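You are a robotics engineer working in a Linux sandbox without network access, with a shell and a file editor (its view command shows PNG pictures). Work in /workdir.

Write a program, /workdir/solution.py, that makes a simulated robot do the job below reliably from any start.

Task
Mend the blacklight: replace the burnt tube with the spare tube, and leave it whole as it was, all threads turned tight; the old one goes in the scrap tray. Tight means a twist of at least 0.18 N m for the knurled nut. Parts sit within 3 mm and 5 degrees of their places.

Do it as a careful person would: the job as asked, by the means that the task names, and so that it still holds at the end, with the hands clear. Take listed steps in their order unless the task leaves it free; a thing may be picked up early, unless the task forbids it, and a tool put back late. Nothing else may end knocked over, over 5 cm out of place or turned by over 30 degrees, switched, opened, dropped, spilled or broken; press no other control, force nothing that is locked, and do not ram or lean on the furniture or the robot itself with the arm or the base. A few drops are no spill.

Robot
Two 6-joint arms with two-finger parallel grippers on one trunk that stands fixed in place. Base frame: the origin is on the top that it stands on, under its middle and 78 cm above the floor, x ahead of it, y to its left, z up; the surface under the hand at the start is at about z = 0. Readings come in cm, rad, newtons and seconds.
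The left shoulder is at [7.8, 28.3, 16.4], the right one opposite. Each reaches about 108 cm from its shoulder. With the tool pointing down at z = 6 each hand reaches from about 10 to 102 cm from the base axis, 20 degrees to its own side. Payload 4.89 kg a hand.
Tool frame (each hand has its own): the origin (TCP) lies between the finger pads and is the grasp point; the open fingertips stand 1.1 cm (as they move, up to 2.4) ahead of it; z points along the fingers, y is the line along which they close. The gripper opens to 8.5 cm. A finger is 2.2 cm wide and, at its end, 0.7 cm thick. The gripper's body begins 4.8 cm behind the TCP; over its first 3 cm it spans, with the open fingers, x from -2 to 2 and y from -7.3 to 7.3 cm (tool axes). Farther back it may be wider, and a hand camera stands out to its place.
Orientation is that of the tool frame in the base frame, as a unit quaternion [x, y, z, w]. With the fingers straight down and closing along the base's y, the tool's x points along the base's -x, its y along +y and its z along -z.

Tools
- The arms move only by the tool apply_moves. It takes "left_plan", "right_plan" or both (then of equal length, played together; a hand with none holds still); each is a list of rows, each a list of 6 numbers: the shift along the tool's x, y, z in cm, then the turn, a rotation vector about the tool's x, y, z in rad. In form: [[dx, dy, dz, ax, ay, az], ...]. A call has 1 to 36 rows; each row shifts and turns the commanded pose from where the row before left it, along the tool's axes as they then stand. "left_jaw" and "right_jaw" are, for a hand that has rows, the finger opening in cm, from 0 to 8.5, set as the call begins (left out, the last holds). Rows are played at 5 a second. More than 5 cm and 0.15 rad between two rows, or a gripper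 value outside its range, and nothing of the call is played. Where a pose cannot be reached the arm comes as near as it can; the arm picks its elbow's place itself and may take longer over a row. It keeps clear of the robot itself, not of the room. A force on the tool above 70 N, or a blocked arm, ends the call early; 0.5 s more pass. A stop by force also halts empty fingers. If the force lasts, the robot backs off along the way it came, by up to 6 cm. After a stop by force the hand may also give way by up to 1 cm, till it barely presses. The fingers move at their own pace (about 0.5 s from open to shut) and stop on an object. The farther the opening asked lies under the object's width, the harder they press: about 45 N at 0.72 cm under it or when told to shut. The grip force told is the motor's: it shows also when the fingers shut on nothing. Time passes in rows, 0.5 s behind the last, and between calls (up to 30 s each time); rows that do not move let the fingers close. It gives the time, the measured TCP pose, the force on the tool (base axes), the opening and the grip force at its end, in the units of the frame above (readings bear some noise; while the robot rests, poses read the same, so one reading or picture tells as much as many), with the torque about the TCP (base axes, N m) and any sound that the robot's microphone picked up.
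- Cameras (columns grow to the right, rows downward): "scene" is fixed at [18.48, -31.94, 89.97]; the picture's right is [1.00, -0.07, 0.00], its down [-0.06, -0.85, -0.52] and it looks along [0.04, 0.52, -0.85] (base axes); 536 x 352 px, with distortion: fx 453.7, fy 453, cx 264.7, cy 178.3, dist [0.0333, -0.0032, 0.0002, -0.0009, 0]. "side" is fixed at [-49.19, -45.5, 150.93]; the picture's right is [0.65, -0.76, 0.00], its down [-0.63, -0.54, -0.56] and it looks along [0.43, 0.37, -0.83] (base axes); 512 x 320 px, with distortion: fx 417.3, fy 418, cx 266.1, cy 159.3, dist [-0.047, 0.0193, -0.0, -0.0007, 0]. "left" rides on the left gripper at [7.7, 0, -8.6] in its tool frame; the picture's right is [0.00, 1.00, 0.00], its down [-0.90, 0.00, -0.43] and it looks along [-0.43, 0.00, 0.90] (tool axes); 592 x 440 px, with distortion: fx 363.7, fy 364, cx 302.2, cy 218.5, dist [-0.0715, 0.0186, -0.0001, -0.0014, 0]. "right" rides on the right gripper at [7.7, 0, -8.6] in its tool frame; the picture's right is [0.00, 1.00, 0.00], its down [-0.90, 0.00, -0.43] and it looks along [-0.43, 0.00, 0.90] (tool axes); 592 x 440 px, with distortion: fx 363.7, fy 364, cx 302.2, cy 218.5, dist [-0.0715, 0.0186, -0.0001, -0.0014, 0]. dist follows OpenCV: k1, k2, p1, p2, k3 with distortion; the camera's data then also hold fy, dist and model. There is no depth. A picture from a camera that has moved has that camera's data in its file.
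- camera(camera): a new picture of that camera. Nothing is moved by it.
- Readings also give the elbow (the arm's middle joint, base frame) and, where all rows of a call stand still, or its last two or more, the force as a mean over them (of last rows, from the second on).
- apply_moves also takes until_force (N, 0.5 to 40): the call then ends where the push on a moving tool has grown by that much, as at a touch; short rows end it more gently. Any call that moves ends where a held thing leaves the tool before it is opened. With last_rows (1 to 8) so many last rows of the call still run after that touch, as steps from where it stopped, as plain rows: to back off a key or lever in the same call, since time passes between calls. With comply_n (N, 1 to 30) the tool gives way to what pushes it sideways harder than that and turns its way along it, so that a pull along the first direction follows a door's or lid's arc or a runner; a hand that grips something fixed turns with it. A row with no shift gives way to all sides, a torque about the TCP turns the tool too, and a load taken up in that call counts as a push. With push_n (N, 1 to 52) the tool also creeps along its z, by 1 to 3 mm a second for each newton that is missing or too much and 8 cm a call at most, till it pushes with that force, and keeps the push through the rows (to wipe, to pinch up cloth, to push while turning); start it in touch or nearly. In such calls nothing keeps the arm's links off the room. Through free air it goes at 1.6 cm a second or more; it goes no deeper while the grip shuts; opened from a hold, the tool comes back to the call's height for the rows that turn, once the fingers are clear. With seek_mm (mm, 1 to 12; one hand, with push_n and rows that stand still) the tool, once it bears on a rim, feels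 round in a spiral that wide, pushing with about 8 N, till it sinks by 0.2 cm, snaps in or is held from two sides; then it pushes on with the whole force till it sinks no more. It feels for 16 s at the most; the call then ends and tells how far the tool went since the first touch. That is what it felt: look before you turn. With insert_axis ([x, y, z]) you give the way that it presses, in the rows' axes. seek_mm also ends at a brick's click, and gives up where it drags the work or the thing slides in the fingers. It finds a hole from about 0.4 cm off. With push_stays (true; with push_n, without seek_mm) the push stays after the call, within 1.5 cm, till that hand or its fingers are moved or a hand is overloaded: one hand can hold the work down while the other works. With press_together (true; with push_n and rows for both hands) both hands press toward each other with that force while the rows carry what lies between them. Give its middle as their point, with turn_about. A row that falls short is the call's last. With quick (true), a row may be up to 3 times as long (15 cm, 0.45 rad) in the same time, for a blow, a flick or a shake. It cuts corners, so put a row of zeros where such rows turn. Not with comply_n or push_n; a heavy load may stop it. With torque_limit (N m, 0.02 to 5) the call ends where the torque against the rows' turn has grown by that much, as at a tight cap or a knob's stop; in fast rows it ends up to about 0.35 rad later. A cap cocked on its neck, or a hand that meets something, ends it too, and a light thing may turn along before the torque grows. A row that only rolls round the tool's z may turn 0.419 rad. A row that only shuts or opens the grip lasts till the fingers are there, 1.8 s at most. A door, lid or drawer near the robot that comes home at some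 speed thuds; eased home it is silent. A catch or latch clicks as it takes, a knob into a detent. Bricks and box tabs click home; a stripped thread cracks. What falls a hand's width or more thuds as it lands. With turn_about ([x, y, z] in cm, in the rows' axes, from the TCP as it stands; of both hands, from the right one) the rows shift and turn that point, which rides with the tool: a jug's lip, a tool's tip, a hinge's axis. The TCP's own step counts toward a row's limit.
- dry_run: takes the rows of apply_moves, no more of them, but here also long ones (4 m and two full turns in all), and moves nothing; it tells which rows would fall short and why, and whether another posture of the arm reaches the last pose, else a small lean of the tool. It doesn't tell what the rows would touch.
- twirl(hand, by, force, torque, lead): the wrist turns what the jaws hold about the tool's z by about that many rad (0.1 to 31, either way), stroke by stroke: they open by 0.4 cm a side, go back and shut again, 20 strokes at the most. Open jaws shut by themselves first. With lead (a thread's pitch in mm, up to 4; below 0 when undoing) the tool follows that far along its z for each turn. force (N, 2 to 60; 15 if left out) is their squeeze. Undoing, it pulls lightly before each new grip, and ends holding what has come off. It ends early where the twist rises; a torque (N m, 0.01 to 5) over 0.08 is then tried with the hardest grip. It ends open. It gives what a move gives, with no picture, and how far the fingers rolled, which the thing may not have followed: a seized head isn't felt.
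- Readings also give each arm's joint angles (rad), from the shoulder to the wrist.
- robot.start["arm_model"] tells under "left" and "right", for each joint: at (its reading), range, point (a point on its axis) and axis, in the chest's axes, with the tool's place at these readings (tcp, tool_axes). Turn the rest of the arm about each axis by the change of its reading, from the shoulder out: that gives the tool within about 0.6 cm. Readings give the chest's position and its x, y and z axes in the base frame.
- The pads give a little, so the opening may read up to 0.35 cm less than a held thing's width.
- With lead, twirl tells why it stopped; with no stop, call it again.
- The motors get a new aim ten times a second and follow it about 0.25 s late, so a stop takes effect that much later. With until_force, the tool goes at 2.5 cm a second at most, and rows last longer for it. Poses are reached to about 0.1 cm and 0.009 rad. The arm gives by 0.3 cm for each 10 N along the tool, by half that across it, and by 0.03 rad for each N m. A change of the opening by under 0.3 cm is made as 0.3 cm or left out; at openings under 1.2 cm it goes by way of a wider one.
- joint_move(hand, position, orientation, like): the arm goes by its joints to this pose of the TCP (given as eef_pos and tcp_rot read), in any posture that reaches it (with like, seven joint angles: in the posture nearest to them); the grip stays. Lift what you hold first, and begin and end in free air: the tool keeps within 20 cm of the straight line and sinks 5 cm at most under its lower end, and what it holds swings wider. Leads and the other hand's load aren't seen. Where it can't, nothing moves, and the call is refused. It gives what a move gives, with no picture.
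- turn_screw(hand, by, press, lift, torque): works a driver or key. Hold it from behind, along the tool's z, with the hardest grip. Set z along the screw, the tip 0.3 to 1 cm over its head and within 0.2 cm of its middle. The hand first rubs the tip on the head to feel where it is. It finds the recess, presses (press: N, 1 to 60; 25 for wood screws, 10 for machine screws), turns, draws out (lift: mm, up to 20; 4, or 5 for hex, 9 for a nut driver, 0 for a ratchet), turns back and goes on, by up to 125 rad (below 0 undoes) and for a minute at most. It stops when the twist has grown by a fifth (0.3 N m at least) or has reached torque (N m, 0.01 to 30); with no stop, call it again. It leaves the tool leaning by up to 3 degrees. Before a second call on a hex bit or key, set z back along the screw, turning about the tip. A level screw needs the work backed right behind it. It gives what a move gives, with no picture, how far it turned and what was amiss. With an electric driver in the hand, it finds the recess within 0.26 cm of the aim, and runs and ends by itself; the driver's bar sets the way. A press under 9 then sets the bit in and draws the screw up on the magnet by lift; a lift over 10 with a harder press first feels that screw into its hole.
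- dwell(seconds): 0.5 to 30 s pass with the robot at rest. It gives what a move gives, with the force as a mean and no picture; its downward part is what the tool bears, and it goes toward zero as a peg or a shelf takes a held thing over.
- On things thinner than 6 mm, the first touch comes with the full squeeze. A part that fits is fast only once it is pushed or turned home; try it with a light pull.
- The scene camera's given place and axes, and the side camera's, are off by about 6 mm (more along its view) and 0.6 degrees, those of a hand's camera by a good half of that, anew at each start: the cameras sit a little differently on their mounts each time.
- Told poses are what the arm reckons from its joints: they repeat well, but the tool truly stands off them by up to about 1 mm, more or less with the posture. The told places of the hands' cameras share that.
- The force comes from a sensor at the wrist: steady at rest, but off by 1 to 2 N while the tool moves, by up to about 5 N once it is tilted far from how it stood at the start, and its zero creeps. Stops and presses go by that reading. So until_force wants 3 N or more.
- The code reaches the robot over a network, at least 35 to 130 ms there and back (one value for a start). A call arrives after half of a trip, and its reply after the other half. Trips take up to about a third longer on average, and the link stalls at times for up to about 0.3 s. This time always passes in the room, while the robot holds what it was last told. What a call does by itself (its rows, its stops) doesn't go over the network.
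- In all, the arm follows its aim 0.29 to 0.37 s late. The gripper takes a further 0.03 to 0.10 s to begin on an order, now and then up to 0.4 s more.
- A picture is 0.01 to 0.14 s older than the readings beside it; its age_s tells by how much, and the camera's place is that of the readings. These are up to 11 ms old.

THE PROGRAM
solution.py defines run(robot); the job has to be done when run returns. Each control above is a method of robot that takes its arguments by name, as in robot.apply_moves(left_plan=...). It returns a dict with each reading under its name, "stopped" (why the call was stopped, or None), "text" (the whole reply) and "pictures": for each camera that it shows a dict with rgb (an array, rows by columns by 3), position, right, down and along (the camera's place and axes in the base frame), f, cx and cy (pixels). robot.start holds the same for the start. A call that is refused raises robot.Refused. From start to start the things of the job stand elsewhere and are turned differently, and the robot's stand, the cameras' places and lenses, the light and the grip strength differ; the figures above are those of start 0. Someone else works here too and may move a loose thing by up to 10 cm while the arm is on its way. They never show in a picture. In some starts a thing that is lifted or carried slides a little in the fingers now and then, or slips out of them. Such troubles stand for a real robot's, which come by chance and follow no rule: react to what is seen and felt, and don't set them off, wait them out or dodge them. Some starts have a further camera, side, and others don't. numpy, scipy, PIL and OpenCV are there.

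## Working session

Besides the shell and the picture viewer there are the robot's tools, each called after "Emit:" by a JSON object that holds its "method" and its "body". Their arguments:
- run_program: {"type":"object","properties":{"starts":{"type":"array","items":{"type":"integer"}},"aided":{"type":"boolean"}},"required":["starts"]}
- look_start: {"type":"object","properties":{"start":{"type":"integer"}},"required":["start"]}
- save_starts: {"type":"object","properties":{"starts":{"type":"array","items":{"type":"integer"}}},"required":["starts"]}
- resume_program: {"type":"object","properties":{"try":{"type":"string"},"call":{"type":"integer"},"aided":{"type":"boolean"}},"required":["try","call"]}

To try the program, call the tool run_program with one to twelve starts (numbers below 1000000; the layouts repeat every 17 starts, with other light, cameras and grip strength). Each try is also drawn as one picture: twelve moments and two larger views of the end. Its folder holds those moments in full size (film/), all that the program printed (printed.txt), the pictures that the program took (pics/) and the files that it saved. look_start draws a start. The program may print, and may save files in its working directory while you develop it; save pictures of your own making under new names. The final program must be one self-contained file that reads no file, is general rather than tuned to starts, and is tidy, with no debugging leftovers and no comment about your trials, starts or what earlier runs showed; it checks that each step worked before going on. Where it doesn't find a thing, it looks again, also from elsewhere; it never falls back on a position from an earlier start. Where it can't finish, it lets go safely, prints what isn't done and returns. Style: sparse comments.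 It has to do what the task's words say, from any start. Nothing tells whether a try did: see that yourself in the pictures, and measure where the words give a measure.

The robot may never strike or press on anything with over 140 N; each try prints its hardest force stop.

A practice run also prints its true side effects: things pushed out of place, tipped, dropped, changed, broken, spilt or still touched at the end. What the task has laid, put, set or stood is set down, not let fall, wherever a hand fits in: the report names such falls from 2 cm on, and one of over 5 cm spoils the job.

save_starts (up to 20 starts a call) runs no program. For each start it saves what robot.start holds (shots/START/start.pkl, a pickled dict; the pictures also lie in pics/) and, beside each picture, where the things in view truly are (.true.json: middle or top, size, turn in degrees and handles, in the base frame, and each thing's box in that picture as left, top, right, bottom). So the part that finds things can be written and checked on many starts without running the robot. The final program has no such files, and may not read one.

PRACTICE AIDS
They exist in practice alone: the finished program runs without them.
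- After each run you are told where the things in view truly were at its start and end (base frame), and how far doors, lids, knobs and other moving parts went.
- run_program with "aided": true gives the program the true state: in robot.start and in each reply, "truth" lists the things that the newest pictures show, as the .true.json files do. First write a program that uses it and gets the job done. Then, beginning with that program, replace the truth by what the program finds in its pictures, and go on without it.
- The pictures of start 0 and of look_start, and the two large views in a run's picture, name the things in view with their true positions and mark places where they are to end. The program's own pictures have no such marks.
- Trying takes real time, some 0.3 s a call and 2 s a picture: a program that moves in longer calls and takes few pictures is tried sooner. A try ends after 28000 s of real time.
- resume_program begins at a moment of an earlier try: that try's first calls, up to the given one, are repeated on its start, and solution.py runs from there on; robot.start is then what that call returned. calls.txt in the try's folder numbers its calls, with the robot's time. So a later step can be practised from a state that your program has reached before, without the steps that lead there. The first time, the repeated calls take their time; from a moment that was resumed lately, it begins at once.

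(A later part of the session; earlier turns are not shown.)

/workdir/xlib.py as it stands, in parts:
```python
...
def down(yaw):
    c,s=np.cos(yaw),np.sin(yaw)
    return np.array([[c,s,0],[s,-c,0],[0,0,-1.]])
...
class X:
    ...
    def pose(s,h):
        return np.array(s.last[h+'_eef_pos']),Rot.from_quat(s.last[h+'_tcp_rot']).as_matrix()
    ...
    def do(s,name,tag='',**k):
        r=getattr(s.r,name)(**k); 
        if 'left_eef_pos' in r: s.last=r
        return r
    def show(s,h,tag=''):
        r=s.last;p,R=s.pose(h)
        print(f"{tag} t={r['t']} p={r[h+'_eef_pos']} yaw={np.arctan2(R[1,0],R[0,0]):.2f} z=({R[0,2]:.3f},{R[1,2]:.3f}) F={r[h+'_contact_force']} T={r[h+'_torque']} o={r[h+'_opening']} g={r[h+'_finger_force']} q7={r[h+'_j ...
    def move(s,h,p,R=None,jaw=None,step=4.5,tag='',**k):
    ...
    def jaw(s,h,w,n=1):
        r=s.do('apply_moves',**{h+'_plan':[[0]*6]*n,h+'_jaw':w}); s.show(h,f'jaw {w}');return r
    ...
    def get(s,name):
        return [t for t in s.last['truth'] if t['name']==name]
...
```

View /workdir/v/a.png

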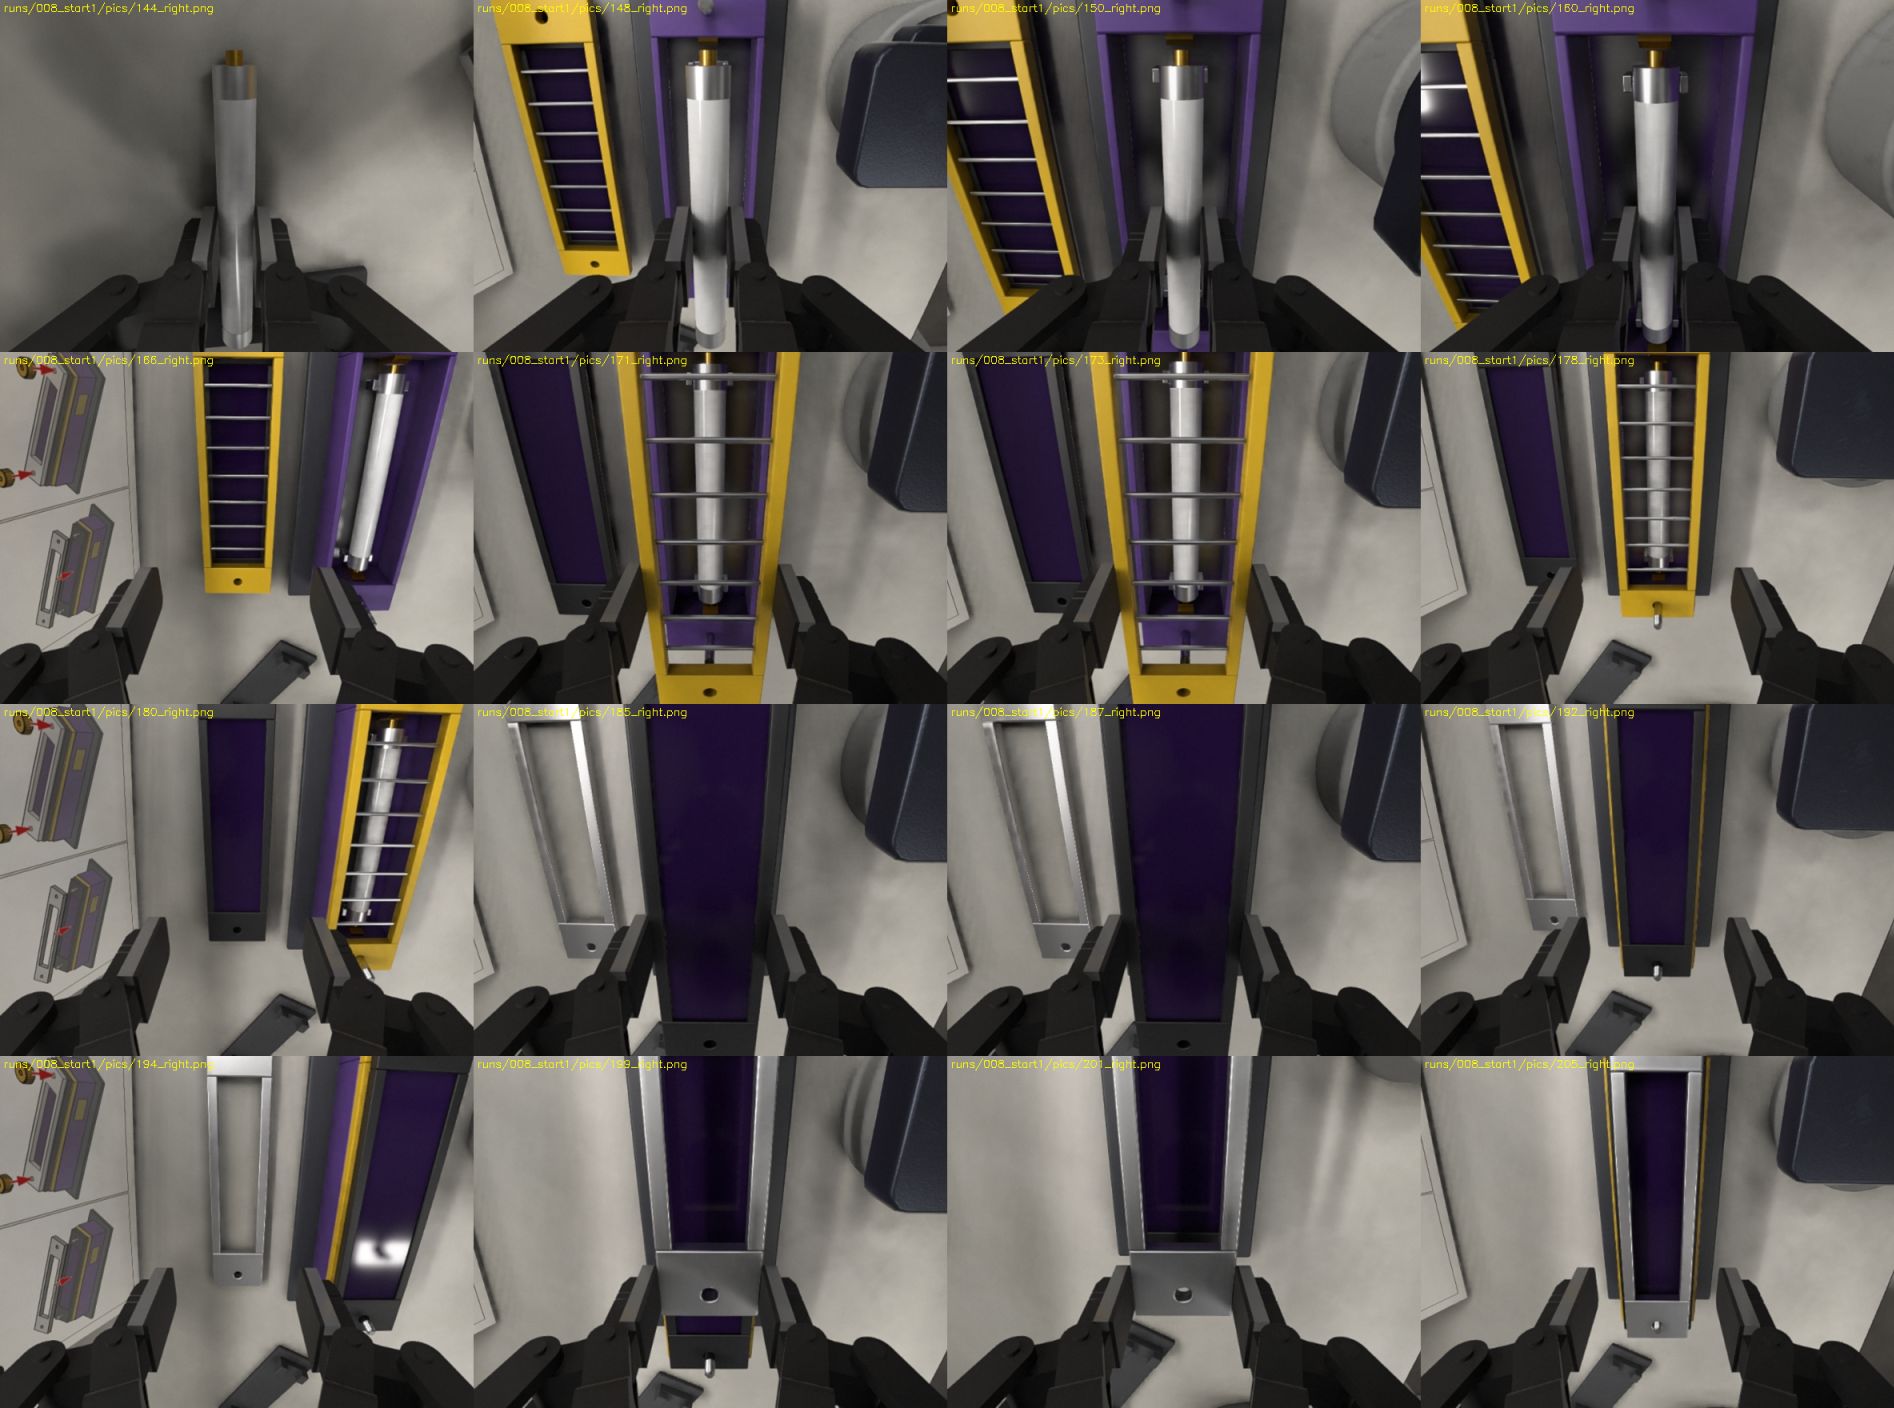

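```bash
cd /workdir; tail -5 runs/008_start1/calls.txt | tr '\n' ';'; cat > m1.py <<'E'
def run(robot):
    x=X(robot)
    h='right'
    def stroke(a,dz,jaw,rate=0.418,**k):
        n=int(np.ceil(abs(a)/rate))
        return x.do('apply_moves',right_plan=[[0]*6]+[[0,0,dz/n,0,0,a/n]]*n,right_jaw=jaw,**k)
    def tr():
        n=max(x.get('knurled nut'),key=lambda t:t['centre'][2]);H=x.get('blacklight housing')
        print('     nut',n['centre'],n['yaw'],n['tilt'],'housing',H and (H[0]['centre'],H[0]['yaw']))
    p,R=x.pose(h)
    x.move(h,[12.85,-4.05,p[2]-0.06],down(0.79)); tr()
    for i in range(8):
        r=stroke(5.8,0.092,2.35,torque_limit=0.1); x.show(h,'in'); tr()
        if r['stopped']: print(r['stopped']); break
        stroke(-5.8,0,3.4)
    for i in range(10):
        r=x.do('apply_moves',right_plan=[[0,0,0,0,0,0.04]]*2+[[0]*6]*2); x.show(h,'tight'); tr()
    x.jaw(h,3.4);tr()
    print(r['text'])
E
cat xlib.py m1.py > solution.py
```

```text
183 273.4 s apply_moves;184 274.3 s apply_moves;185 274.3 s camera;186 275.5 s apply_moves;187 275.5 s camera;
```

Emit:
{"method": "resume_program", "body": {"try": "008_start1", "call": 186, "aided": true}}

```text
start 1: the program ran to its end; ended at 351 s after 28 calls; force stops 0; side effects: none; picture: runs/009_start1/film.png
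truly, at the start (base frame, cm): tube guard middle [13.0, 5.0, 5.0], turned -90.0 degrees; filter pane middle [13.0, 5.0, 5.8], turned -90.0 degrees; lamp bezel middle [13.0, 5.0, 6.7], turned -90.0 degrees; spare tube middle [24.8, 26.2, 1.2], turned -41.0 degrees; knurled nut middle [13.0, 14.0, 7.9], turned -90.0 degrees; knurled nut middle [13.0, -4.0, 7.9], turned -90.0 degrees; scrap top [20.0, -24.0, 0.4], turned -90.0 degrees; leaflet middle [39.1, -4.9, 13.3], turned -96.0 degrees
truly, at the end (base frame, cm): tube guard middle [13.0, 5.1, 5.0], turned -90.0 degrees; filter pane middle [22.4, 4.9, 1.3], turned -90.0 degrees; lamp bezel middle [22.4, 4.8, 0.4], turned -90.0 degrees; spare tube middle [13.0, 5.0, 3.3], turned -90.0 degrees; knurled nut middle [9.7, -16.7, 0.8], turned -45.0 degrees; knurled nut middle [3.1, -13.0, 0.8], turned -48.0 degrees; burnt tube middle [22.1, -21.9, 1.2], turned -91.0 degrees; scrap top [20.1, -24.0, 0.4], turned -90.0 degrees; blacklight housing middle [13.0, 5.0, 3.9], turned -90.0 degrees; scrap tray middle [20.1, -24.0, 1.3], turned -90.0 degrees; leaflet middle [39.1, -4.9, 13.3], turned -96.0 degrees; tube cradle middle [19.3, 29.9, 1.1], turned -122.0 degrees
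ut [9.7, -16.7, 0.8] -45.0 0 housing ([13.0, 5.0, 3.9], -90.0)
tight t=341.7 p=[12.86, -4.05, 9.85] yaw=0.47 z=(0.005,-0.003) F=[0.5, 0.5, 0.0] T=[-0.08, 0.06, 0.01] o=3.45 g=0.1 q7=-2.573 
     nut [9.7, -16.7, 0.8] -45.0 0 housing ([13.0, 5.0, 3.9], -90.0)
tight t=343.2 p=[12.86, -4.05, 9.85] yaw=0.40 z=(0.005,-0.003) F=[0.3, 0.0, -0.1] T=[0.01, 0.03, 0.01] o=3.45 g=0.1 q7=-2.496 
     nut [9.7, -16.7, 0.8] -45.0 0 housing ([13.0, 5.0, 3.9], -90.0)
tight t=344.6 p=[12.86, -4.04, 9.84] yaw=0.32 z=(0.005,-0.003) F=[0.3, 0.2, -0.1] T=[-0.04, 0.03, 0.02] o=3.45 g=0.0 q7=-2.416 
     nut [9.7, -16.7, 0.8] -45.0 0 housing ([13.0, 5.0, 3.9], -90.0)
tight t=346.1 p=[12.86, -4.04, 9.92] yaw=0.23 z=(0.005,-0.005) F=[0.6, 0.3, 0.0] T=[-0.04, 0.06, -0.01] o=3.45 g=0.0 q7=-2.335 
     nut [9.7, -16.7, 0.8] -45.0 0 housing ([13.0, 5.0, 3.9], -90.0)
tight t=347.6 p=[12.86, -4.04, 9.92] yaw=0.15 z=(0.004,-0.002) F=[0.2, 0.5, 0.1] T=[-0.08, 0.02, 0.03] o=3.45 g=0.0 q7=-2.255 
     nut [9.7, -16.7, 0.8] -45.0 0 housing ([13.0, 5.0, 3.9], -90.0)
tight t=349.0 p=[12.86, -4.04, 9.91] yaw=0.07 z=(0.004,-0.004) F=[0.3, 0.4, -0.2] T=[-0.05, 0.02, 0.02] o=3.45 g=0.1 q7=-2.173 
     nut [9.7, -16.7, 0.8] -45.0 0 housing ([13.0, 5.0, 3.9], -90.0)
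tight t=350.5 p=[12.86, -4.04, 9.9] yaw=-0.01 z=(0.004,-0.004) F=[0.3, 0.3, 0.1] T=[-0.05, 0.01, 0.0] o=3.45 g=0.1 q7=-2.094 
     nut [9.7, -16.7, 0.8] -45.0 0 housing ([13.0, 5.0, 3.9], -90.0)
jaw 3.4 t=351.3 p=[12.86, -4.04, 9.91] yaw=-0.01 z=(0.004,-0.004) F=[0.1, 0.6, 0.1] T=[-0.09, 0.0, 0.02] o=3.45 g=0.1 q7=-2.094 
     nut [9.7, -16.7, 0.8] -45.0 0 housing ([13.0, 5.0, 3.9], -90.0)
t: 350.5
left_eef_pos: [-19.09, 36.14, 60.07]
left_tcp_rot: [-0.071, 0.997, -0.003, 0.001]
left_contact_force: [0.5, -0.7, 0.1]
left_mean force: [0.16, -0.76, 0.09]
left_torque: [0.12, 0.04, -0.01]
left_opening: 8.53
left_finger_force: 0.1
left_joint angles: [2.37, -0.367, 0.0, 1.134, 0.77, 1.576, 2.512]
left_elbow: [16.4, 53.1, 56.08]
right_eef_pos: [12.86, -4.04, 9.9]
right_tcp_rot: [1.0, -0.004, 0.002, 0.002]
right_contact_force: [0.3, 0.3, 0.1]
right_mean force: [0.23, 0.33, 0.08]
right_torque: [-0.05, 0.01, 0.0]
right_opening: 3.45
right_finger_force: 0.1
right_joint angles: [1.04, -0.101, 0.0, 2.349, 2.246, 1.576, -2.094]
right_elbow: [3.18, -45.4, 58.7]
right joints allow a turn about the tool's z of: [5.061, -0.873]
chest position: [-0.0, -0.01, 16.41]
chest axes: [[1.0, 0.0, 0.0], [0.0, 1.0, 0.0], [0.0, 0.0, 1.0]]
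head pan, tilt: [0.044, 1.19]
```

```bash
cd /workdir; sed 's/ z=([^)]*)//; s/ p=\[[^,]*, [^,]*,/ z=/' runs/009_start1/printed.txt | head -42 | cut -c1-150
```

```text
move [12.85 -4.05 11.03] t=273.4 z= 10.97] yaw=0.79 F=[0.1, 0.1, 0.2] T=[-0.02, 0.02, 0.03] o=2.32 g=0.2 q7=-2.887 
     nut [9.7, -16.7, 0.8] -45.0 0 housing ([13.0, 5.0, 3.9], -90.0)
in t=277.1 z= 10.9] yaw=1.28 F=[0.5, 0.5, 0.1] T=[-0.06, 0.05, 0.01] o=2.32 g=0.1 q7=2.906 
     nut [9.7, -16.7, 0.8] -45.0 0 housing ([13.0, 5.0, 3.9], -90.0)
in t=285.0 z= 10.68] yaw=1.27 F=[0.2, 0.5, 0.1] T=[-0.08, 0.03, 0.01] o=2.32 g=0.1 q7=2.909 
     nut [9.7, -16.7, 0.8] -45.0 0 housing ([13.0, 5.0, 3.9], -90.0)
in t=292.7 z= 10.62] yaw=1.28 F=[0.4, 0.2, 0.3] T=[-0.01, 0.03, 0.03] o=2.32 g=0.1 q7=2.904 
     nut [9.7, -16.7, 0.8] -45.0 0 housing ([13.0, 5.0, 3.9], -90.0)
in t=300.5 z= 10.44] yaw=1.27 F=[0.8, 0.8, 0.3] T=[-0.13, 0.11, 0.03] o=2.32 g=0.1 q7=2.906 
     nut [9.7, -16.7, 0.8] -45.0 0 housing ([13.0, 5.0, 3.9], -90.0)
in t=308.2 z= 10.33] yaw=1.27 F=[0.5, 0.0, 0.0] T=[-0.02, 0.07, 0.02] o=2.32 g=0.0 q7=2.906 
     nut [9.7, -16.7, 0.8] -45.0 0 housing ([13.0, 5.0, 3.9], -90.0)
in t=315.9 z= 10.19] yaw=1.27 F=[0.5, 0.2, -0.1] T=[-0.05, 0.05, 0.01] o=2.32 g=0.0 q7=2.911 
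     nut [9.7, -16.7, 0.8] -45.0 0 housing ([13.0, 5.0, 3.9], -90.0)
in t=323.7 z= 10.05] yaw=1.27 F=[0.5, 0.2, -0.1] T=[-0.03, 0.06, 0.01] o=2.32 g=0.0 q7=2.909 
     nut [9.7, -16.7, 0.8] -45.0 0 housing ([13.0, 5.0, 3.9], -90.0)
in t=332.0 z= 9.87] yaw=1.27 F=[0.5, 0.2, 0.1] T=[-0.02, 0.07, 0.01] o=2.32 g=0.0 q7=2.908 
     nut [9.7, -16.7, 0.8] -45.0 0 housing ([13.0, 5.0, 3.9], -90.0)
tight t=337.3 z= 9.87] yaw=0.71 F=[0.4, 0.4, 0.0] T=[-0.06, 0.05, 0.03] o=3.45 g=0.1 q7=-2.812 
     nut [9.7, -16.7, 0.8] -45.0 0 housing ([13.0, 5.0, 3.9], -90.0)
tight t=338.8 z= 9.86] yaw=0.63 F=[0.4, -0.2, 0.2] T=[0.02, 0.05, -0.01] o=3.45 g=0.1 q7=-2.731 
     nut [9.7, -16.7, 0.8] -45.0 0 housing ([13.0, 5.0, 3.9], -90.0)
tight t=340.3 z= 9.86] yaw=0.55 F=[0.2, 0.1, 0.0] T=[-0.02, 0.0, 0.03] o=3.45 g=0.0 q7=-2.655 
     nut [9.7, -16.7, 0.8] -45.0 0 housing ([13.0, 5.0, 3.9], -90.0)
tight t=341.7 z= 9.85] yaw=0.47 F=[0.5, 0.5, 0.0] T=[-0.08, 0.06, 0.01] o=3.45 g=0.1 q7=-2.573 
     nut [9.7, -16.7, 0.8] -45.0 0 housing ([13.0, 5.0, 3.9], -90.0)
tight t=343.2 z= 9.85] yaw=0.40 F=[0.3, 0.0, -0.1] T=[0.01, 0.03, 0.01] o=3.45 g=0.1 q7=-2.496 
     nut [9.7, -16.7, 0.8] -45.0 0 housing ([13.0, 5.0, 3.9], -90.0)
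tight t=344.6 z= 9.84] yaw=0.32 F=[0.3, 0.2, -0.1] T=[-0.04, 0.03, 0.02] o=3.45 g=0.0 q7=-2.416 
     nut [9.7, -16.7, 0.8] -45.0 0 housing ([13.0, 5.0, 3.9], -90.0)
tight t=346.1 z= 9.92] yaw=0.23 F=[0.6, 0.3, 0.0] T=[-0.04, 0.06, -0.01] o=3.45 g=0.0 q7=-2.335 
     nut [9.7, -16.7, 0.8] -45.0 0 housing ([13.0, 5.0, 3.9], -90.0)
tight t=347.6 z= 9.92] yaw=0.15 F=[0.2, 0.5, 0.1] T=[-0.08, 0.02, 0.03] o=3.45 g=0.0 q7=-2.255 
     nut [9.7, -16.7, 0.8] -45.0 0 housing ([13.0, 5.0, 3.9], -90.0)
tight t=349.0 z= 9.91] yaw=0.07 F=[0.3, 0.4, -0.2] T=[-0.05, 0.02, 0.02] o=3.45 g=0.1 q7=-2.173 
     nut [9.7, -16.7, 0.8] -45.0 0 housing ([13.0, 5.0, 3.9], -90.0)
tight t=350.5 z= 9.9] yaw=-0.01 F=[0.3, 0.3, 0.1] T=[-0.05, 0.01, 0.0] o=3.45 g=0.1 q7=-2.094 
     nut [9.7, -16.7, 0.8] -45.0 0 housing ([13.0, 5.0, 3.9], -90.0)
jaw 3.4 t=351.3 z= 9.91] yaw=-0.01 F=[0.1, 0.6, 0.1] T=[-0.09, 0.0, 0.02] o=3.45 g=0.1 q7=-2.094 
     nut [9.7, -16.7, 0.8] -45.0 0 housing ([13.0, 5.0, 3.9], -90.0)
t: 350.5
left_eef_pos: [-19.09, 36.14, 60.07]
```

```bash
cd /workdir; df -h . | tail -1; mkdir -p src; cat > src/a_motion.py <<'E'
import cv2
import numpy as np
from scipy.spatial.transform import Rotation

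PI = np.pi
UP = np.array([0.0, 0.0, 1.0])


class Trouble(Exception):
    """A step of the job could not be done."""


# ---------------------------------------------------------------- geometry

def wrap(angle):
    return (angle + PI) % (2 * PI) - PI


def turn(vector):
    return Rotation.from_rotvec(vector).as_matrix()


def rotvec(matrix):
    return Rotation.from_matrix(matrix).as_rotvec()


def norm(vector):
    return float(np.linalg.norm(vector))


def ray(yaw):
    return np.array([np.cos(yaw), np.sin(yaw), 0.0])


def frame(position=(0, 0, 0), axes=np.eye(3)):
    pose = np.eye(4)
    pose[:3, :3], pose[:3, 3] = axes, position
    return pose


def flat(x, y, z, yaw):
    return frame([x, y, z], turn([0, 0, yaw]))


def down(x, y, z, yaw):
    """Tool pose with the fingers down and the camera on the side that yaw points to."""
    return frame([x, y, z], turn([0, 0, yaw]) @ np.diag([1.0, -1.0, -1.0]))


def yaw_of(pose):
    return float(np.arctan2(pose[1, 0], pose[0, 0]))


def shifted(pose, shift):
    return frame(pose[:3, 3] + shift, pose[:3, :3])


def at_height(pose, z):
    return shifted(pose, UP * (z - pose[2, 3]))


def carry(pose, points):
    return np.asarray(points, float) @ pose[:3, :3].T + pose[:3, 3]


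def inverse(pose):
    return np.linalg.inv(pose)


def fingertip(opening):
    """How far the fingertips stand ahead of the TCP."""
    return float(np.sqrt(5.7 ** 2 - (opening / 2 - 0.5) ** 2) - 3.22)


# ---------------------------------------------------------------- arms

ROW_CM, ROW_RAD, ROLL_RAD, ROLL_MAX = 4.8, 0.145, 0.416, 2.9
UPPER_ARM, FOREARM, WRIST_LINK, TOOL_LENGTH, SIDE_OFFSET = 42.5, 39.2, 10.0, 24.2, 13.4
STILL = [0.0] * 6


def row_between(a, b):
    step = inverse(a) @ b
    return [float(v) for v in (*step[:3, 3], *rotvec(step[:3, :3]))]


class Arm:
    """Moves one arm through poses of the base frame; aim is the pose last commanded."""

    def __init__(self, robot, name):
        self.robot, self.name = robot, name
        self.side = 1 if name == "right" else -1
        axis = robot.start["arm_model"][name]["point"][0]
        self.base = np.add(robot.start["chest position"], axis)
        self.reply = robot.start
        self.aim = self.pose

    def reading(self, key):
        return self.reply[f"{self.name}_{key}"]

    @property
    def pose(self):
        return frame(self.reading("eef_pos"), Rotation.from_quat(self.reading("tcp_rot")).as_matrix())

    @property
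    def opening(self):
        return self.reading("opening")

    @property
    def force(self):
        return np.array(self.reply.get(f"{self.name}_mean force", self.reading("contact_force")))

    def heard(self, sound):
        return any(line.startswith("heard") and sound in line for line in self.reply["text"].split("\n"))

    def posture(self, pose):
        """Base joint, wrist roll, and the span from shoulder to wrist, for a tool pose."""
        wrist = pose[:3, 3] - TOOL_LENGTH * pose[:3, 2] - self.base
        radius = max(np.hypot(wrist[0], wrist[1]), SIDE_OFFSET)
        heading = np.arctan2(wrist[1], wrist[0]) - self.side * np.arcsin(SIDE_OFFSET / radius)
        link = np.cross(pose[:3, 2], ray(heading + PI / 2))
        link /= norm(link)
        roll = np.arctan2(-pose[:3, 0] @ np.cross(pose[:3, 2], link), -pose[:3, 0] @ link)
        inner = wrist - WRIST_LINK * link
        span = np.hypot(inner @ ray(heading), inner[2])
        return self.side * wrap(heading), self.side * roll, span, inner @ ray(heading)

    def within_reach(self, pose):
        _, roll, span, ahead = self.posture(pose)
        return abs(roll) < ROLL_MAX + 0.06 and 16.5 < span < UPPER_ARM + FOREARM - 2.5 and ahead > 5

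    def line(self, a, b, step):
        """Poses from a to b, turning the way round that the wrist allows."""
        (base_a, roll_a, *_), (base_b, roll_b, *_) = self.posture(a), self.posture(b)
        swing = wrap(yaw_of(b) - yaw_of(a))
        needed = self.side * (wrap(base_b - base_a) - (roll_b - roll_a))
        swing += 2 * PI * round((needed - swing) / (2 * PI))
        lean = rotvec((turn(UP * swing) @ a[:3, :3]).T @ b[:3, :3])
        shift = b[:3, 3] - a[:3, 3]
        count = int(max(1, np.ceil(norm(shift) / step), np.ceil(norm(lean) / ROW_RAD)))
        poses = []
        if abs(swing) + norm(lean) > count * ROW_RAD:
            if a[2, 2] < -0.9999 and norm(lean) < 0.02:
                rest = swing - np.sign(swing) * count * (ROW_RAD - norm(lean) / count)
                rolls = int(np.ceil(abs(rest) / ROLL_RAD))
                poses = [a @ frame(axes=turn(-UP * rest * i / rolls)) for i in range(1, rolls + 1)]
                a, swing = poses[-1], swing - rest
                lean = rotvec((turn(UP * swing) @ a[:3, :3]).T @ b[:3, :3])
            else:
                count = int(np.ceil((abs(swing) + norm(lean)) / ROW_RAD))
        for t in np.arange(1, count + 1) / count:
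            poses.append(frame(a[:3, 3] + t * shift, turn(UP * swing * t) @ a[:3, :3] @ turn(lean * t)))
        return poses

    def path(self, waypoints, step=ROW_CM):
        poses = [self.aim]
        for goal in waypoints:
            poses += self.line(poses[-1], goal, step)
        return poses[1:]

    def play(self, poses, jaw=None, **options):
        """Plays the poses as rows; False if the call ended before the last one."""
        for first in range(0, len(poses), 36):
            part = [self.aim] + poses[first:first + 36]
            rows = [np.round(row_between(a, b), 6).tolist() for a, b in zip(part, part[1:])]
            call = {f"{self.name}_plan": rows, **options}
            if jaw is not None:
                call[f"{self.name}_jaw"] = float(np.clip(jaw, 0, 8.5))
            self.reply = self.robot.apply_moves(**call)
            self.aim, pose = part[-1], self.pose
            miss = row_between(self.aim, pose)
            if self.reply["stopped"] or "out of reach" in self.reply["text"] or norm(miss[:3]) > 0.8:
                self.aim = self.nearest_on(part, pose)
                return False
            if norm(self.force) < 2.5:
                self.aim = self.aim @ frame(0.2 * np.array(miss[:3]), turn(0.2 * np.array(miss[3:])))
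        return True

    @staticmethod
    def nearest_on(poses, pose):
        """Where the commanded pose lies after a call that ended early."""
        weight = np.array([1, 1, 1, 5, 5, 5])
        best, gap = pose, 0.35
        for a, b in zip(poses, poses[1:]):
            row, got = np.array(row_between(a, b)), np.array(row_between(a, pose))
            t = np.clip((row * weight) @ (got * weight) / max(norm(row * weight) ** 2, 1e-9), 0, 1)
            if norm((got - t * row) * weight) < gap:
                best, gap = a @ frame(t * row[:3], turn(t * row[3:])), norm((got - t * row) * weight)
        return best

    def go(self, *waypoints, jaw=None, step=ROW_CM, settle=1, **options):
        return self.play(self.path(waypoints, step) + [waypoints[-1]] * settle, jaw, **options)

    def touch(self, goal, force=4.0, step=0.4):
        """A slow move that ends at a touch; True if it touched."""
        return not self.play(self.path([goal], step), until_force=force)

    def grip(self, opening):
        self.play([self.aim], opening)

    def can_go(self, *waypoints):
        if not all(self.within_reach(pose) for pose in waypoints):
            return False
        poses = [self.aim] + self.path(waypoints)
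        keep = np.unique(np.linspace(0, len(poses) - 1, min(len(poses), 37)).round().astype(int))
        rows = [row_between(poses[i], poses[j]) for i, j in zip(keep, keep[1:])]
        return "fall short" not in self.robot.dry_run(**{f"{self.name}_plan": rows})["text"]

    def around_base(self, base, reach, z, roll):
        heading = self.side * base
        x, y, _ = self.base + reach * ray(heading) + SIDE_OFFSET * ray(heading + self.side * PI / 2)
        return down(x, y, z, PI + heading - self.side * roll)

    def polar(self, pose):
        base, roll, _, ahead = self.posture(pose)
        return np.array([base, ahead + WRIST_LINK, pose[2, 3], roll])

    def swing(self, *goals):
        """Moves with the fingers down along arcs round the arm's own base."""
        start, poses = self.polar(self.aim), [self.aim]
        for goal in goals:
            count = 1 + int(norm(np.subtract(goal, start) * [8, 0.25, 0.25, 3]))
            for t in np.arange(1, count + 1) / count:
                poses += self.line(poses[-1], self.around_base(*(start + t * (goal - start))), ROW_CM)
            start = np.array(goal, float)
        return self.play(poses[1:])

    def park(self):
        """Folds the arm high up with its shoulder turned away from the work."""
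        if self.aim[2, 3] < 36:
            self.go(at_height(self.aim, 36), settle=0)
        base, _, _, roll = self.polar(self.aim)
        self.swing(np.array([base, 22, 60, roll]), np.array([2.36, 22, 60, np.clip(roll + 2.36 - base, -2, 2.5)]))

    def come_to(self, pose):
        """From far or from the parking place to a pose high over the work."""
        if self.aim[2, 3] < 36:
            self.go(at_height(self.aim, 36), settle=0)
        now, goal = self.polar(self.aim), self.polar(pose)
        if now[0] > 2:
            self.swing(np.array([goal[0], 22, 60, goal[3]]), goal)
        return self.go(pose)

    def stroke(self, angle, advance=0.0, jaw=None, rate=ROLL_RAD, **options):
        """Rolls about the tool's z, after the fingers have reached jaw."""
        count = int(np.ceil(abs(angle) / rate))
        poses = [self.aim @ frame(UP * advance * t, turn(UP * angle * t)) for t in np.arange(count + 1) / count]
        return self.play(poses if jaw is not None else poses[1:], jaw, **options)
E
cat > src/aided.py <<'E'

import pickle
class Job:
    def __init__(s, robot):
        s.robot=robot; s.arm=Arm(robot,'right'); s.left=Arm(robot,'left'); s.meta=[]; s.known={}
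        s.note(robot.start['truth'])
    def note(s,truth):
        for t in truth:
            if 'centre' in t and t['name']!='knurled nut': s.known[t['name']]=t
    def show(s,tag,a=None):
        a=a or s.arm; r=a.reply; p=a.pose
        extra=' | '.join(l for l in r['text'].split('\n') if not l.startswith(('left','right_','chest','head','t:','right joints')))
        print(f"{tag} t={r['t']} p={p[:3,3].round(2)} e={(p[:3,3]-a.aim[:3,3]).round(2)} F={a.force} Tz={a.reading('torque')[2]} o={a.opening} g={a.reading('finger_force')} {extra[:110]}")
    def look(s,tag,a=None):
        a=a or s.arm
        r=s.robot.camera(camera=a.name); pic=r['pictures'][a.name]
        s.truth=r['truth']; s.note(s.truth)
        s.meta.append(dict(tag=tag,hand=a.name,tool=a.pose,opening=a.opening,truth=r['truth'],pic={k:v for k,v in pic.items() if k!='rgb'},t=a.reply['t']))
        pickle.dump(s.meta,open('meta.pkl','wb'))
    def find(s,name,near):
        c=[t for t in s.truth if t['name']==name] or ([s.known[name]] if name in s.known else [])
        if not c: raise Trouble('no '+name)
        t=min(c,key=lambda t:norm(np.subtract(t['centre'],near)))
        return np.array(t['centre']),np.radians(t['yaw']),t['tilt']
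    def inhand(s,name,tag,a=None):
        a=a or s.arm
        s.look(tag+' held '+name,a); c,yaw,tilt=s.find(name,a.pose[:3,3])
        l=carry(inverse(a.pose),c)
        print(f"   HELD {name} {tag} local={l.round(2)} tilt={tilt} dyaw={np.degrees(wrap(2*(yaw-yaw_of(a.pose)))/2):.0f} o={a.opening} t={a.reply['t']}")
        return l
    def pick(s,name,guess,width,dz,off,yaws,openw,a=None):
        a=a or s.arm
        c=np.array(guess,float)
        for attempt in range(4):
            c0,yaw,tilt=s.find(name,c)
            if norm(c0-c)>0.8: print('   MOVED',name,c,c0,np.degrees(yaw),tilt)
            c=c0
            opts=[]
            for lean in (0,0.15,-0.15,0.3,-0.3):
              for y in yaws(yaw):
                g=down(*(c+off*ray(y)),y)@frame(axes=turn([lean,0,0]))@frame([0,0,-dz])
                opts.append(g)
            g=next((g for g in opts if a.can_go(at_height(a.aim,max(14,a.aim[2,3])),at_height(g,max(14,g[2,3]+7)),g)),None)
            if g is None: raise Trouble('cannot reach '+name)
            a.go(at_height(a.aim,max(14,a.aim[2,3])),at_height(g,max(14,g[2,3]+7)),jaw=openw); s.look('hover '+name,a)
            if norm(s.find(name,c)[0]-c)>0.25: continue
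            a.go(shifted(g,UP*2.2)); s.look('near '+name,a)
            if norm(s.find(name,c)[0]-c)>0.25: continue
            a.touch(g,5,0.5)
            if name=='burnt tube':
                pass
            a.grip(width-0.3); s.show('grip '+name,a)
            if abs(a.opening-width)<0.25 and a.reading('finger_force')>5: return g
            a.grip(openw); a.go(at_height(a.aim,14)); s.look('missed '+name,a)
        raise Trouble('pick '+name)
    def place(s,name,goal,yaw,high,gap,openw,a=None,force=4):
        a=a or s.arm
        a.go(at_height(a.aim,max(high,a.aim[2,3]))); l=s.inhand(name,'lifted',a)
        def tool(l,z): return down(goal[0],goal[1],z,yaw)@frame(-l)
        if a.reading('finger_force')<5: print('   LOST',name); return False
        a.go(at_height(tool(l,0),high)); l=s.inhand(name,'over',a)
        if a.reading('finger_force')<5: print('   LOST',name); return False
        a.go(at_height(tool(l,0),high),tool(l,goal[2]+gap)); l2=s.inhand(name,'low',a)
        if a.reading('finger_force')<5: print('   LOST',name); return False
        if norm(l2-l)>0.2: a.go(tool(l2,goal[2]+gap))
        a.touch(tool(l2,goal[2]-0.4),force); s.show('down '+name,a)
        if openw: s.release(name,openw,a)
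        return True
    def release(s,name,openw,a=None):
        a=a or s.arm
        a.grip(openw); a.go(at_height(a.aim,max(14,a.aim[2,3]+7))); s.look('left '+name,a)
        print('   PLACED',name,s.find(name,a.pose[:3,3]-UP*10))
    def search(s,name,near):
        a=s.arm
        for z in (26,40):
            a.go(at_height(a.aim,z),down(max(near[0],20)+5,max(near[1],-15),z,0)); s.look('search '+name)
            if any(t['name']==name for t in s.truth): print('   FOUND',name,[t for t in s.truth if t['name']==name]); return
    def move(s,name,guess,width,dz,off,yaws,openw,goal,yaw,high,gap,rel=True,force=4):
        for i in range(3):
            s.pick(name,guess,width,dz,off,yaws,openw)
            if s.place(name,goal,yaw,high,gap,openw if rel else None,force=force): return
            guess=s.arm.pose[:3,3]-UP*8; s.search(name,guess)
        raise Trouble('move '+name)
    def lamp(s):
        c,y,_=s.find('blacklight housing',[0,0,0]); return c,y
    def run(s):
        a=s.arm; N='knurled nut'
        s.left.park()
        a.come_to(down(25,0,42,0)); s.look('survey')
        nuts=sorted([np.array(t['centre']) for t in s.robot.start['truth'] if t['name']==N],key=lambda c:c[1])
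        L=np.mean(nuts,0)
        for p in (down(27,L[1]-17 if L[1]>-5 else -20,40,0.0 if L[1]>-5 else -0.4),down(25,L[1]+25,40,0)):
            if a.can_go(p): a.go(p); s.look('survey')
            else: print('no survey',p[:3,3])
        a.go(down(L[0]+11,L[1],26,0)); s.look('spot')
        for dx,dy,z,yaw in ((0,0,24,0),(0,0,14,0),(0,-4,22,-PI/2),(1,0,14,PI),(4,0,24,PI),(0,4,22,PI/2+0.1)):
            p=down(L[0]+dx,L[1]+dy,z,yaw)
            if a.can_go(p): a.go(p,jaw=8.5,settle=2); s.look('calib'); s.show('calib')
            else: print('no calib',dx,dy,z,yaw)
        spots=[np.array([L[0]+9,L[1]-15,0.8]),np.array([L[0]+4,L[1]-15,0.8])]
        if L[1]<-5: spots=[np.array([L[0]+11,L[1]-14.5,0.8]),np.array([L[0]+6.5,L[1]-14.5,0.8])]
        for k,c in enumerate(nuts):
            top=a.around_base(*a.polar(down(c[0],c[1],15,0))[:3],ROLL_MAX)
            a.go(at_height(a.aim,max(15,a.aim[2,3])),top,jaw=3.6); s.look('hover nut on lamp')
            a.go(at_height(top,9.75),step=2.5); s.look('near nut on lamp')
            if k==0:
                a.grip(2.3); a.go(shifted(a.aim,UP*0.5),step=0.1,settle=3); s.show('weigh'); print(s.lamp()); a.go(shifted(a.aim,-UP*0.5))
            for i in range(10):
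                ok=a.stroke(-5.8,-0.092,2.3)
                if i==0 or not ok: s.show('undo'); s.look('undoing')
                if i>=4:
                    p=a.aim
                    if not a.touch(shifted(p,UP*0.7),3,0.2): print('   off after',i+1); break
                    s.show('pull'); a.go(p,settle=0)
                a.stroke(5.8,0,3.4)
            s.show('off')
            if not s.place(N,spots[k],-PI/2,11.5,1.0,3.6):
                s.search(N,a.pose[:3,3]); s.move(N,a.pose[:3,3]*[1,1,0],2.6,1.95,0,lambda y:[-PI/2,PI,0],3.8,spots[k],-PI/2,11.5,1.0)
        plates=(('lamp bezel',4.4,6.3,0.8),('filter pane',5.0,5.4,0.9),('tube guard',5.6,4.6,0.8))
        both=lambda y:sorted([wrap(y),wrap(y+PI)],key=lambda v:abs(wrap(v+PI/2)))
        z0=0; pile={}
        for name,w,zb,th in plates:
            C,Y=s.lamp()
            a.go(at_height(a.aim,max(14,a.aim[2,3])),down(C[0],C[1],22,0),jaw=8.5); s.look('lamp '+name)
            pile[name]=np.array([L[0]+9.5,L[1],z0+th/2])
            s.move(name,[C[0],C[1],zb+th/2],w,fingertip(w)+0.25-th/2,2.5,both,w+1,pile[name],-PI/2,11.2,1.0)
            z0+=th
        C,Y=s.lamp()
        a.go(down(C[0],C[1],20,0),jaw=8.5); s.look('lamp open')
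        a.go(down(C[0],C[1],14,Y),jaw=2.4); s.look('hover burnt')
        a.go(down(C[0],C[1],6.4,Y)); s.look('near burnt'); a.grip(1.9)
        a.touch(down(C[0],C[1],5.1,Y),5); a.grip(1.3); s.show('grip burnt')
        for i in range(12):
            a.go(shifted(a.aim,UP*0.06),settle=2); s.show('pop')
            if a.heard('pop'): break
        print(s.lamp())
        T=s.known['scrap tray']['centre']
        a.go(at_height(a.aim,11.5)); l=s.inhand('burnt tube','lifted')
        for lean in (0,0.15,0.3):
            g=down(T[0]+1,T[1]+1,1.2,-PI/2)@frame(axes=turn([lean,0,0]))@frame(-l)
            if g[0,2]>0: g=down(T[0]+1,T[1]+1,1.2,-PI/2)@frame(axes=turn([-lean,0,0]))@frame(-l)
            if a.can_go(at_height(g,11.5),g): break
        print('tray lean',lean)
        a.go(at_height(g,11.5)); s.inhand('burnt tube','over')
        a.go(shifted(g,UP)); a.touch(shifted(g,-UP*0.4)); s.show('down burnt'); s.release('burnt tube',2.6)
        S='spare tube'
        c=np.array(s.known[S]['centre'])
        p=down(25,min(c[1],36),32,0)
        a.go(at_height(a.aim,20),p); s.look('search spare')
        try:
            s.pick(S,c,1.6,1.9,0,both,4)
        except Trouble as e:
            print('right arm:',e)
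            a.park(); b=s.left
            b.come_to(down(30,30,36,PI)); s.look('left survey',b)
            s.pick(S,c,1.6,1.9,0,both,4,b)
            g=b.aim; b.go(at_height(g,12)); s.inhand(S,'lifted',b)
            b.go(down(30,L[1]+3,12,PI/2) if 0 else down(L[0]+9,L[1]+2,12,PI/2)); s.inhand(S,'over',b)
            b.touch(at_height(b.aim,4.5)); s.release(S,4,b)
            b.park(); a.come_to(down(25,L[1],36,-PI/2)); s.look('search spare')
            s.pick(S,s.known[S]['centre'],1.6,1.9,0,both,4)
        for i in range(3):
            C,Y=s.lamp()
            if s.place(S,[C[0],C[1],3.2],Y,11.5,2.2,None): break
            s.search(S,a.pose[:3,3]); s.pick(S,s.known[S]['centre'],1.6,1.9,0,both,4)
        for i in range(14):
            if a.heard('snap') or a.force[2]>25: break
            a.go(shifted(a.aim,-UP*0.07),settle=2); s.show('push')
        s.release(S,1.9)
        a.go(down(C[0],C[1],20,0),jaw=8.5); s.look('lamp new')
        for name,w,zb,th in plates[::-1]:
            a.go(down(L[0]+11,L[1],24,0),jaw=8.5); s.look('pile '+name)
            C,Y=s.lamp()
            s.move(name,pile[name],w,fingertip(w)+0.25-th/2,2.5,both,w+1,[C[0],C[1],zb+th/2],Y,11.2,8.6-zb-th/2)
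        for k in (1,0):
            C,Y=s.lamp()
            a.go(down(C[0],C[1],20,0),jaw=8.5); s.look('lamp nuts')
            C,Y=s.lamp(); stud=C+ray(Y)*(9 if k==0 else -9)
            a.go(down(spots[k][0]+3,spots[k][1]+4,24,-0.3),jaw=8.5); s.look('search nut')
            top=a.around_base(*a.polar(down(stud[0],stud[1],15,0))[:3],-ROLL_MAX)
            s.move(N,spots[k],2.6,1.9,0,lambda y:[-PI/2,PI,0],3.8,[stud[0],stud[1],8.4],yaw_of(top),11.8,0.8,False,3)
            def tr(tag):
                s.note(a.reply['truth']); s.truth=a.reply['truth']; c,y,t=s.find(N,a.pose[:3,3]); C,Y=s.lamp()
                s.show(f'{tag} nut={c},{np.degrees(y):.0f},{t} lamp={C[:2]},{np.degrees(Y):.0f} q7={a.reading("joint angles")[6]}')
            a.go(shifted(a.aim,-UP*0.06),settle=2); tr('seated')
            for i in range(9):
                ok=a.stroke(ROLL_MAX-a.polar(a.aim)[3],0.092,2.3,torque_limit=0.1 if k else 0.2); tr('in')
                if not ok: break
                a.stroke(-5.8,0,3.4)
            if a.polar(a.aim)[3]>1.5: a.stroke(-2,0,3.4); a.grip(2.3)
            for i in range(9):
                a.play([a.aim@frame(axes=turn(UP*0.05))]*3); tr('tight')
                if abs(a.reading('torque')[2])>0.42: break
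            s.release(N,3.6)
        a.go(down(C[0],C[1],24,0),jaw=8.5); s.look('end')

def run(robot):
    try: Job(robot).run()
    except Trouble as e: print('TROUBLE',e)
E
cat src/a_motion.py src/aided.py > solution.py; python3 - <<'E'
import pickle,numpy as np
exec(open('src/a_motion.py').read())
class R: pass
for s in (0,3,13):
    r=R(); r.start=pickle.load(open(f'shots/{s}/start.pkl','rb'))
    for h in ('left','right'):
        a=Arm(r,h); print(np.round(a.posture(a.aim),3), a.reading('joint angles'), np.abs(a.around_base(*a.polar(a.aim))-a.aim).max().round(3))
        P=[a.aim]+a.path([down(25,0,42,0),down(20,5,12,-1.5)@frame(axes=turn([.3,0,0])),down(20,-5,12,PI)])
        rows=np.array([row_between(x,y) for x,y in zip(P,P[1:])]); pure=np.abs(rows[:,:5]).max(1)<1e-9
        print(len(rows),np.linalg.norm(rows[:,:3],axis=1).max(),np.linalg.norm(rows[~pure,3:],axis=1).max(),np.round([a.posture(p)[1] for p in P[::4]],1))
E
```

```text
/dev/vda        252G  1.5G   80G   2% /
[-0.127 -0.127 35.039  6.079] [-0.129, -0.871, 0.0, 2.258, 1.389, 1.573, -0.129] 0.048
63 4.302593149776076 0.14464712808900274 [-0.1 -1.7 -2.  -2.2 -1.9 -1.4 -0.9 -0.4  0.1  0.7  1.3  1.9  2.5  2.3
  1.8  1.3]
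[ 0.602  0.602 62.609 49.442] [0.602, 0.246, 0.0, 1.398, 1.644, 1.571, 0.602] 0.0
39 4.209939957344342 0.14500000000000005 [ 0.6 -0.9 -1.9 -2.3 -1.8 -1.2 -0.7 -0.2  0.2  0.6]
[ 0.338  0.336 51.185 36.294] [0.337, -0.056, 0.0, 1.789, 1.737, 1.571, 0.335] 0.097
62 4.706413472887586 0.1443348728471522 [ 0.3 -1.2 -2.1 -2.3 -1.8 -1.2 -0.7 -0.2  0.3  0.8  1.4  2.   2.7  2.1
  1.7  1.2]
[-0.237 -0.237 56.711 42.666] [-0.237, 0.089, 0.0, 1.609, 1.7, 1.571, -0.237] 0.0
43 4.6514063733455995 0.1450000000000003 [-0.2 -1.6 -2.  -2.1 -2.3 -1.8 -1.2 -0.7 -0.2  0.2  0.6]
[ 0.677  0.677 68.843 53.121] [0.677, 0.339, 0.0, 1.138, 1.477, 1.571, 0.677] 0.0
61 4.798000416840333 0.14499999999999996 [ 0.7 -0.9 -2.  -2.2 -1.6 -1.1 -0.6 -0.1  0.4  1.   1.6  2.2  2.5  2.
  1.5  1.1]
[-0.82  -0.824 51.207 29.76 ] [-0.819, -0.223, 0.0, 1.787, 1.567, 1.571, -0.822] 0.048
44 4.645346036187022 0.14479825352969275 [-0.8 -2.  -2.2 -2.2 -2.2 -1.9 -1.4 -0.8 -0.3  0.1  0.5  0.9]
```

```bash
cd /workdir; python3 -m py_compile solution.py && echo ok
```

```text
ok
```

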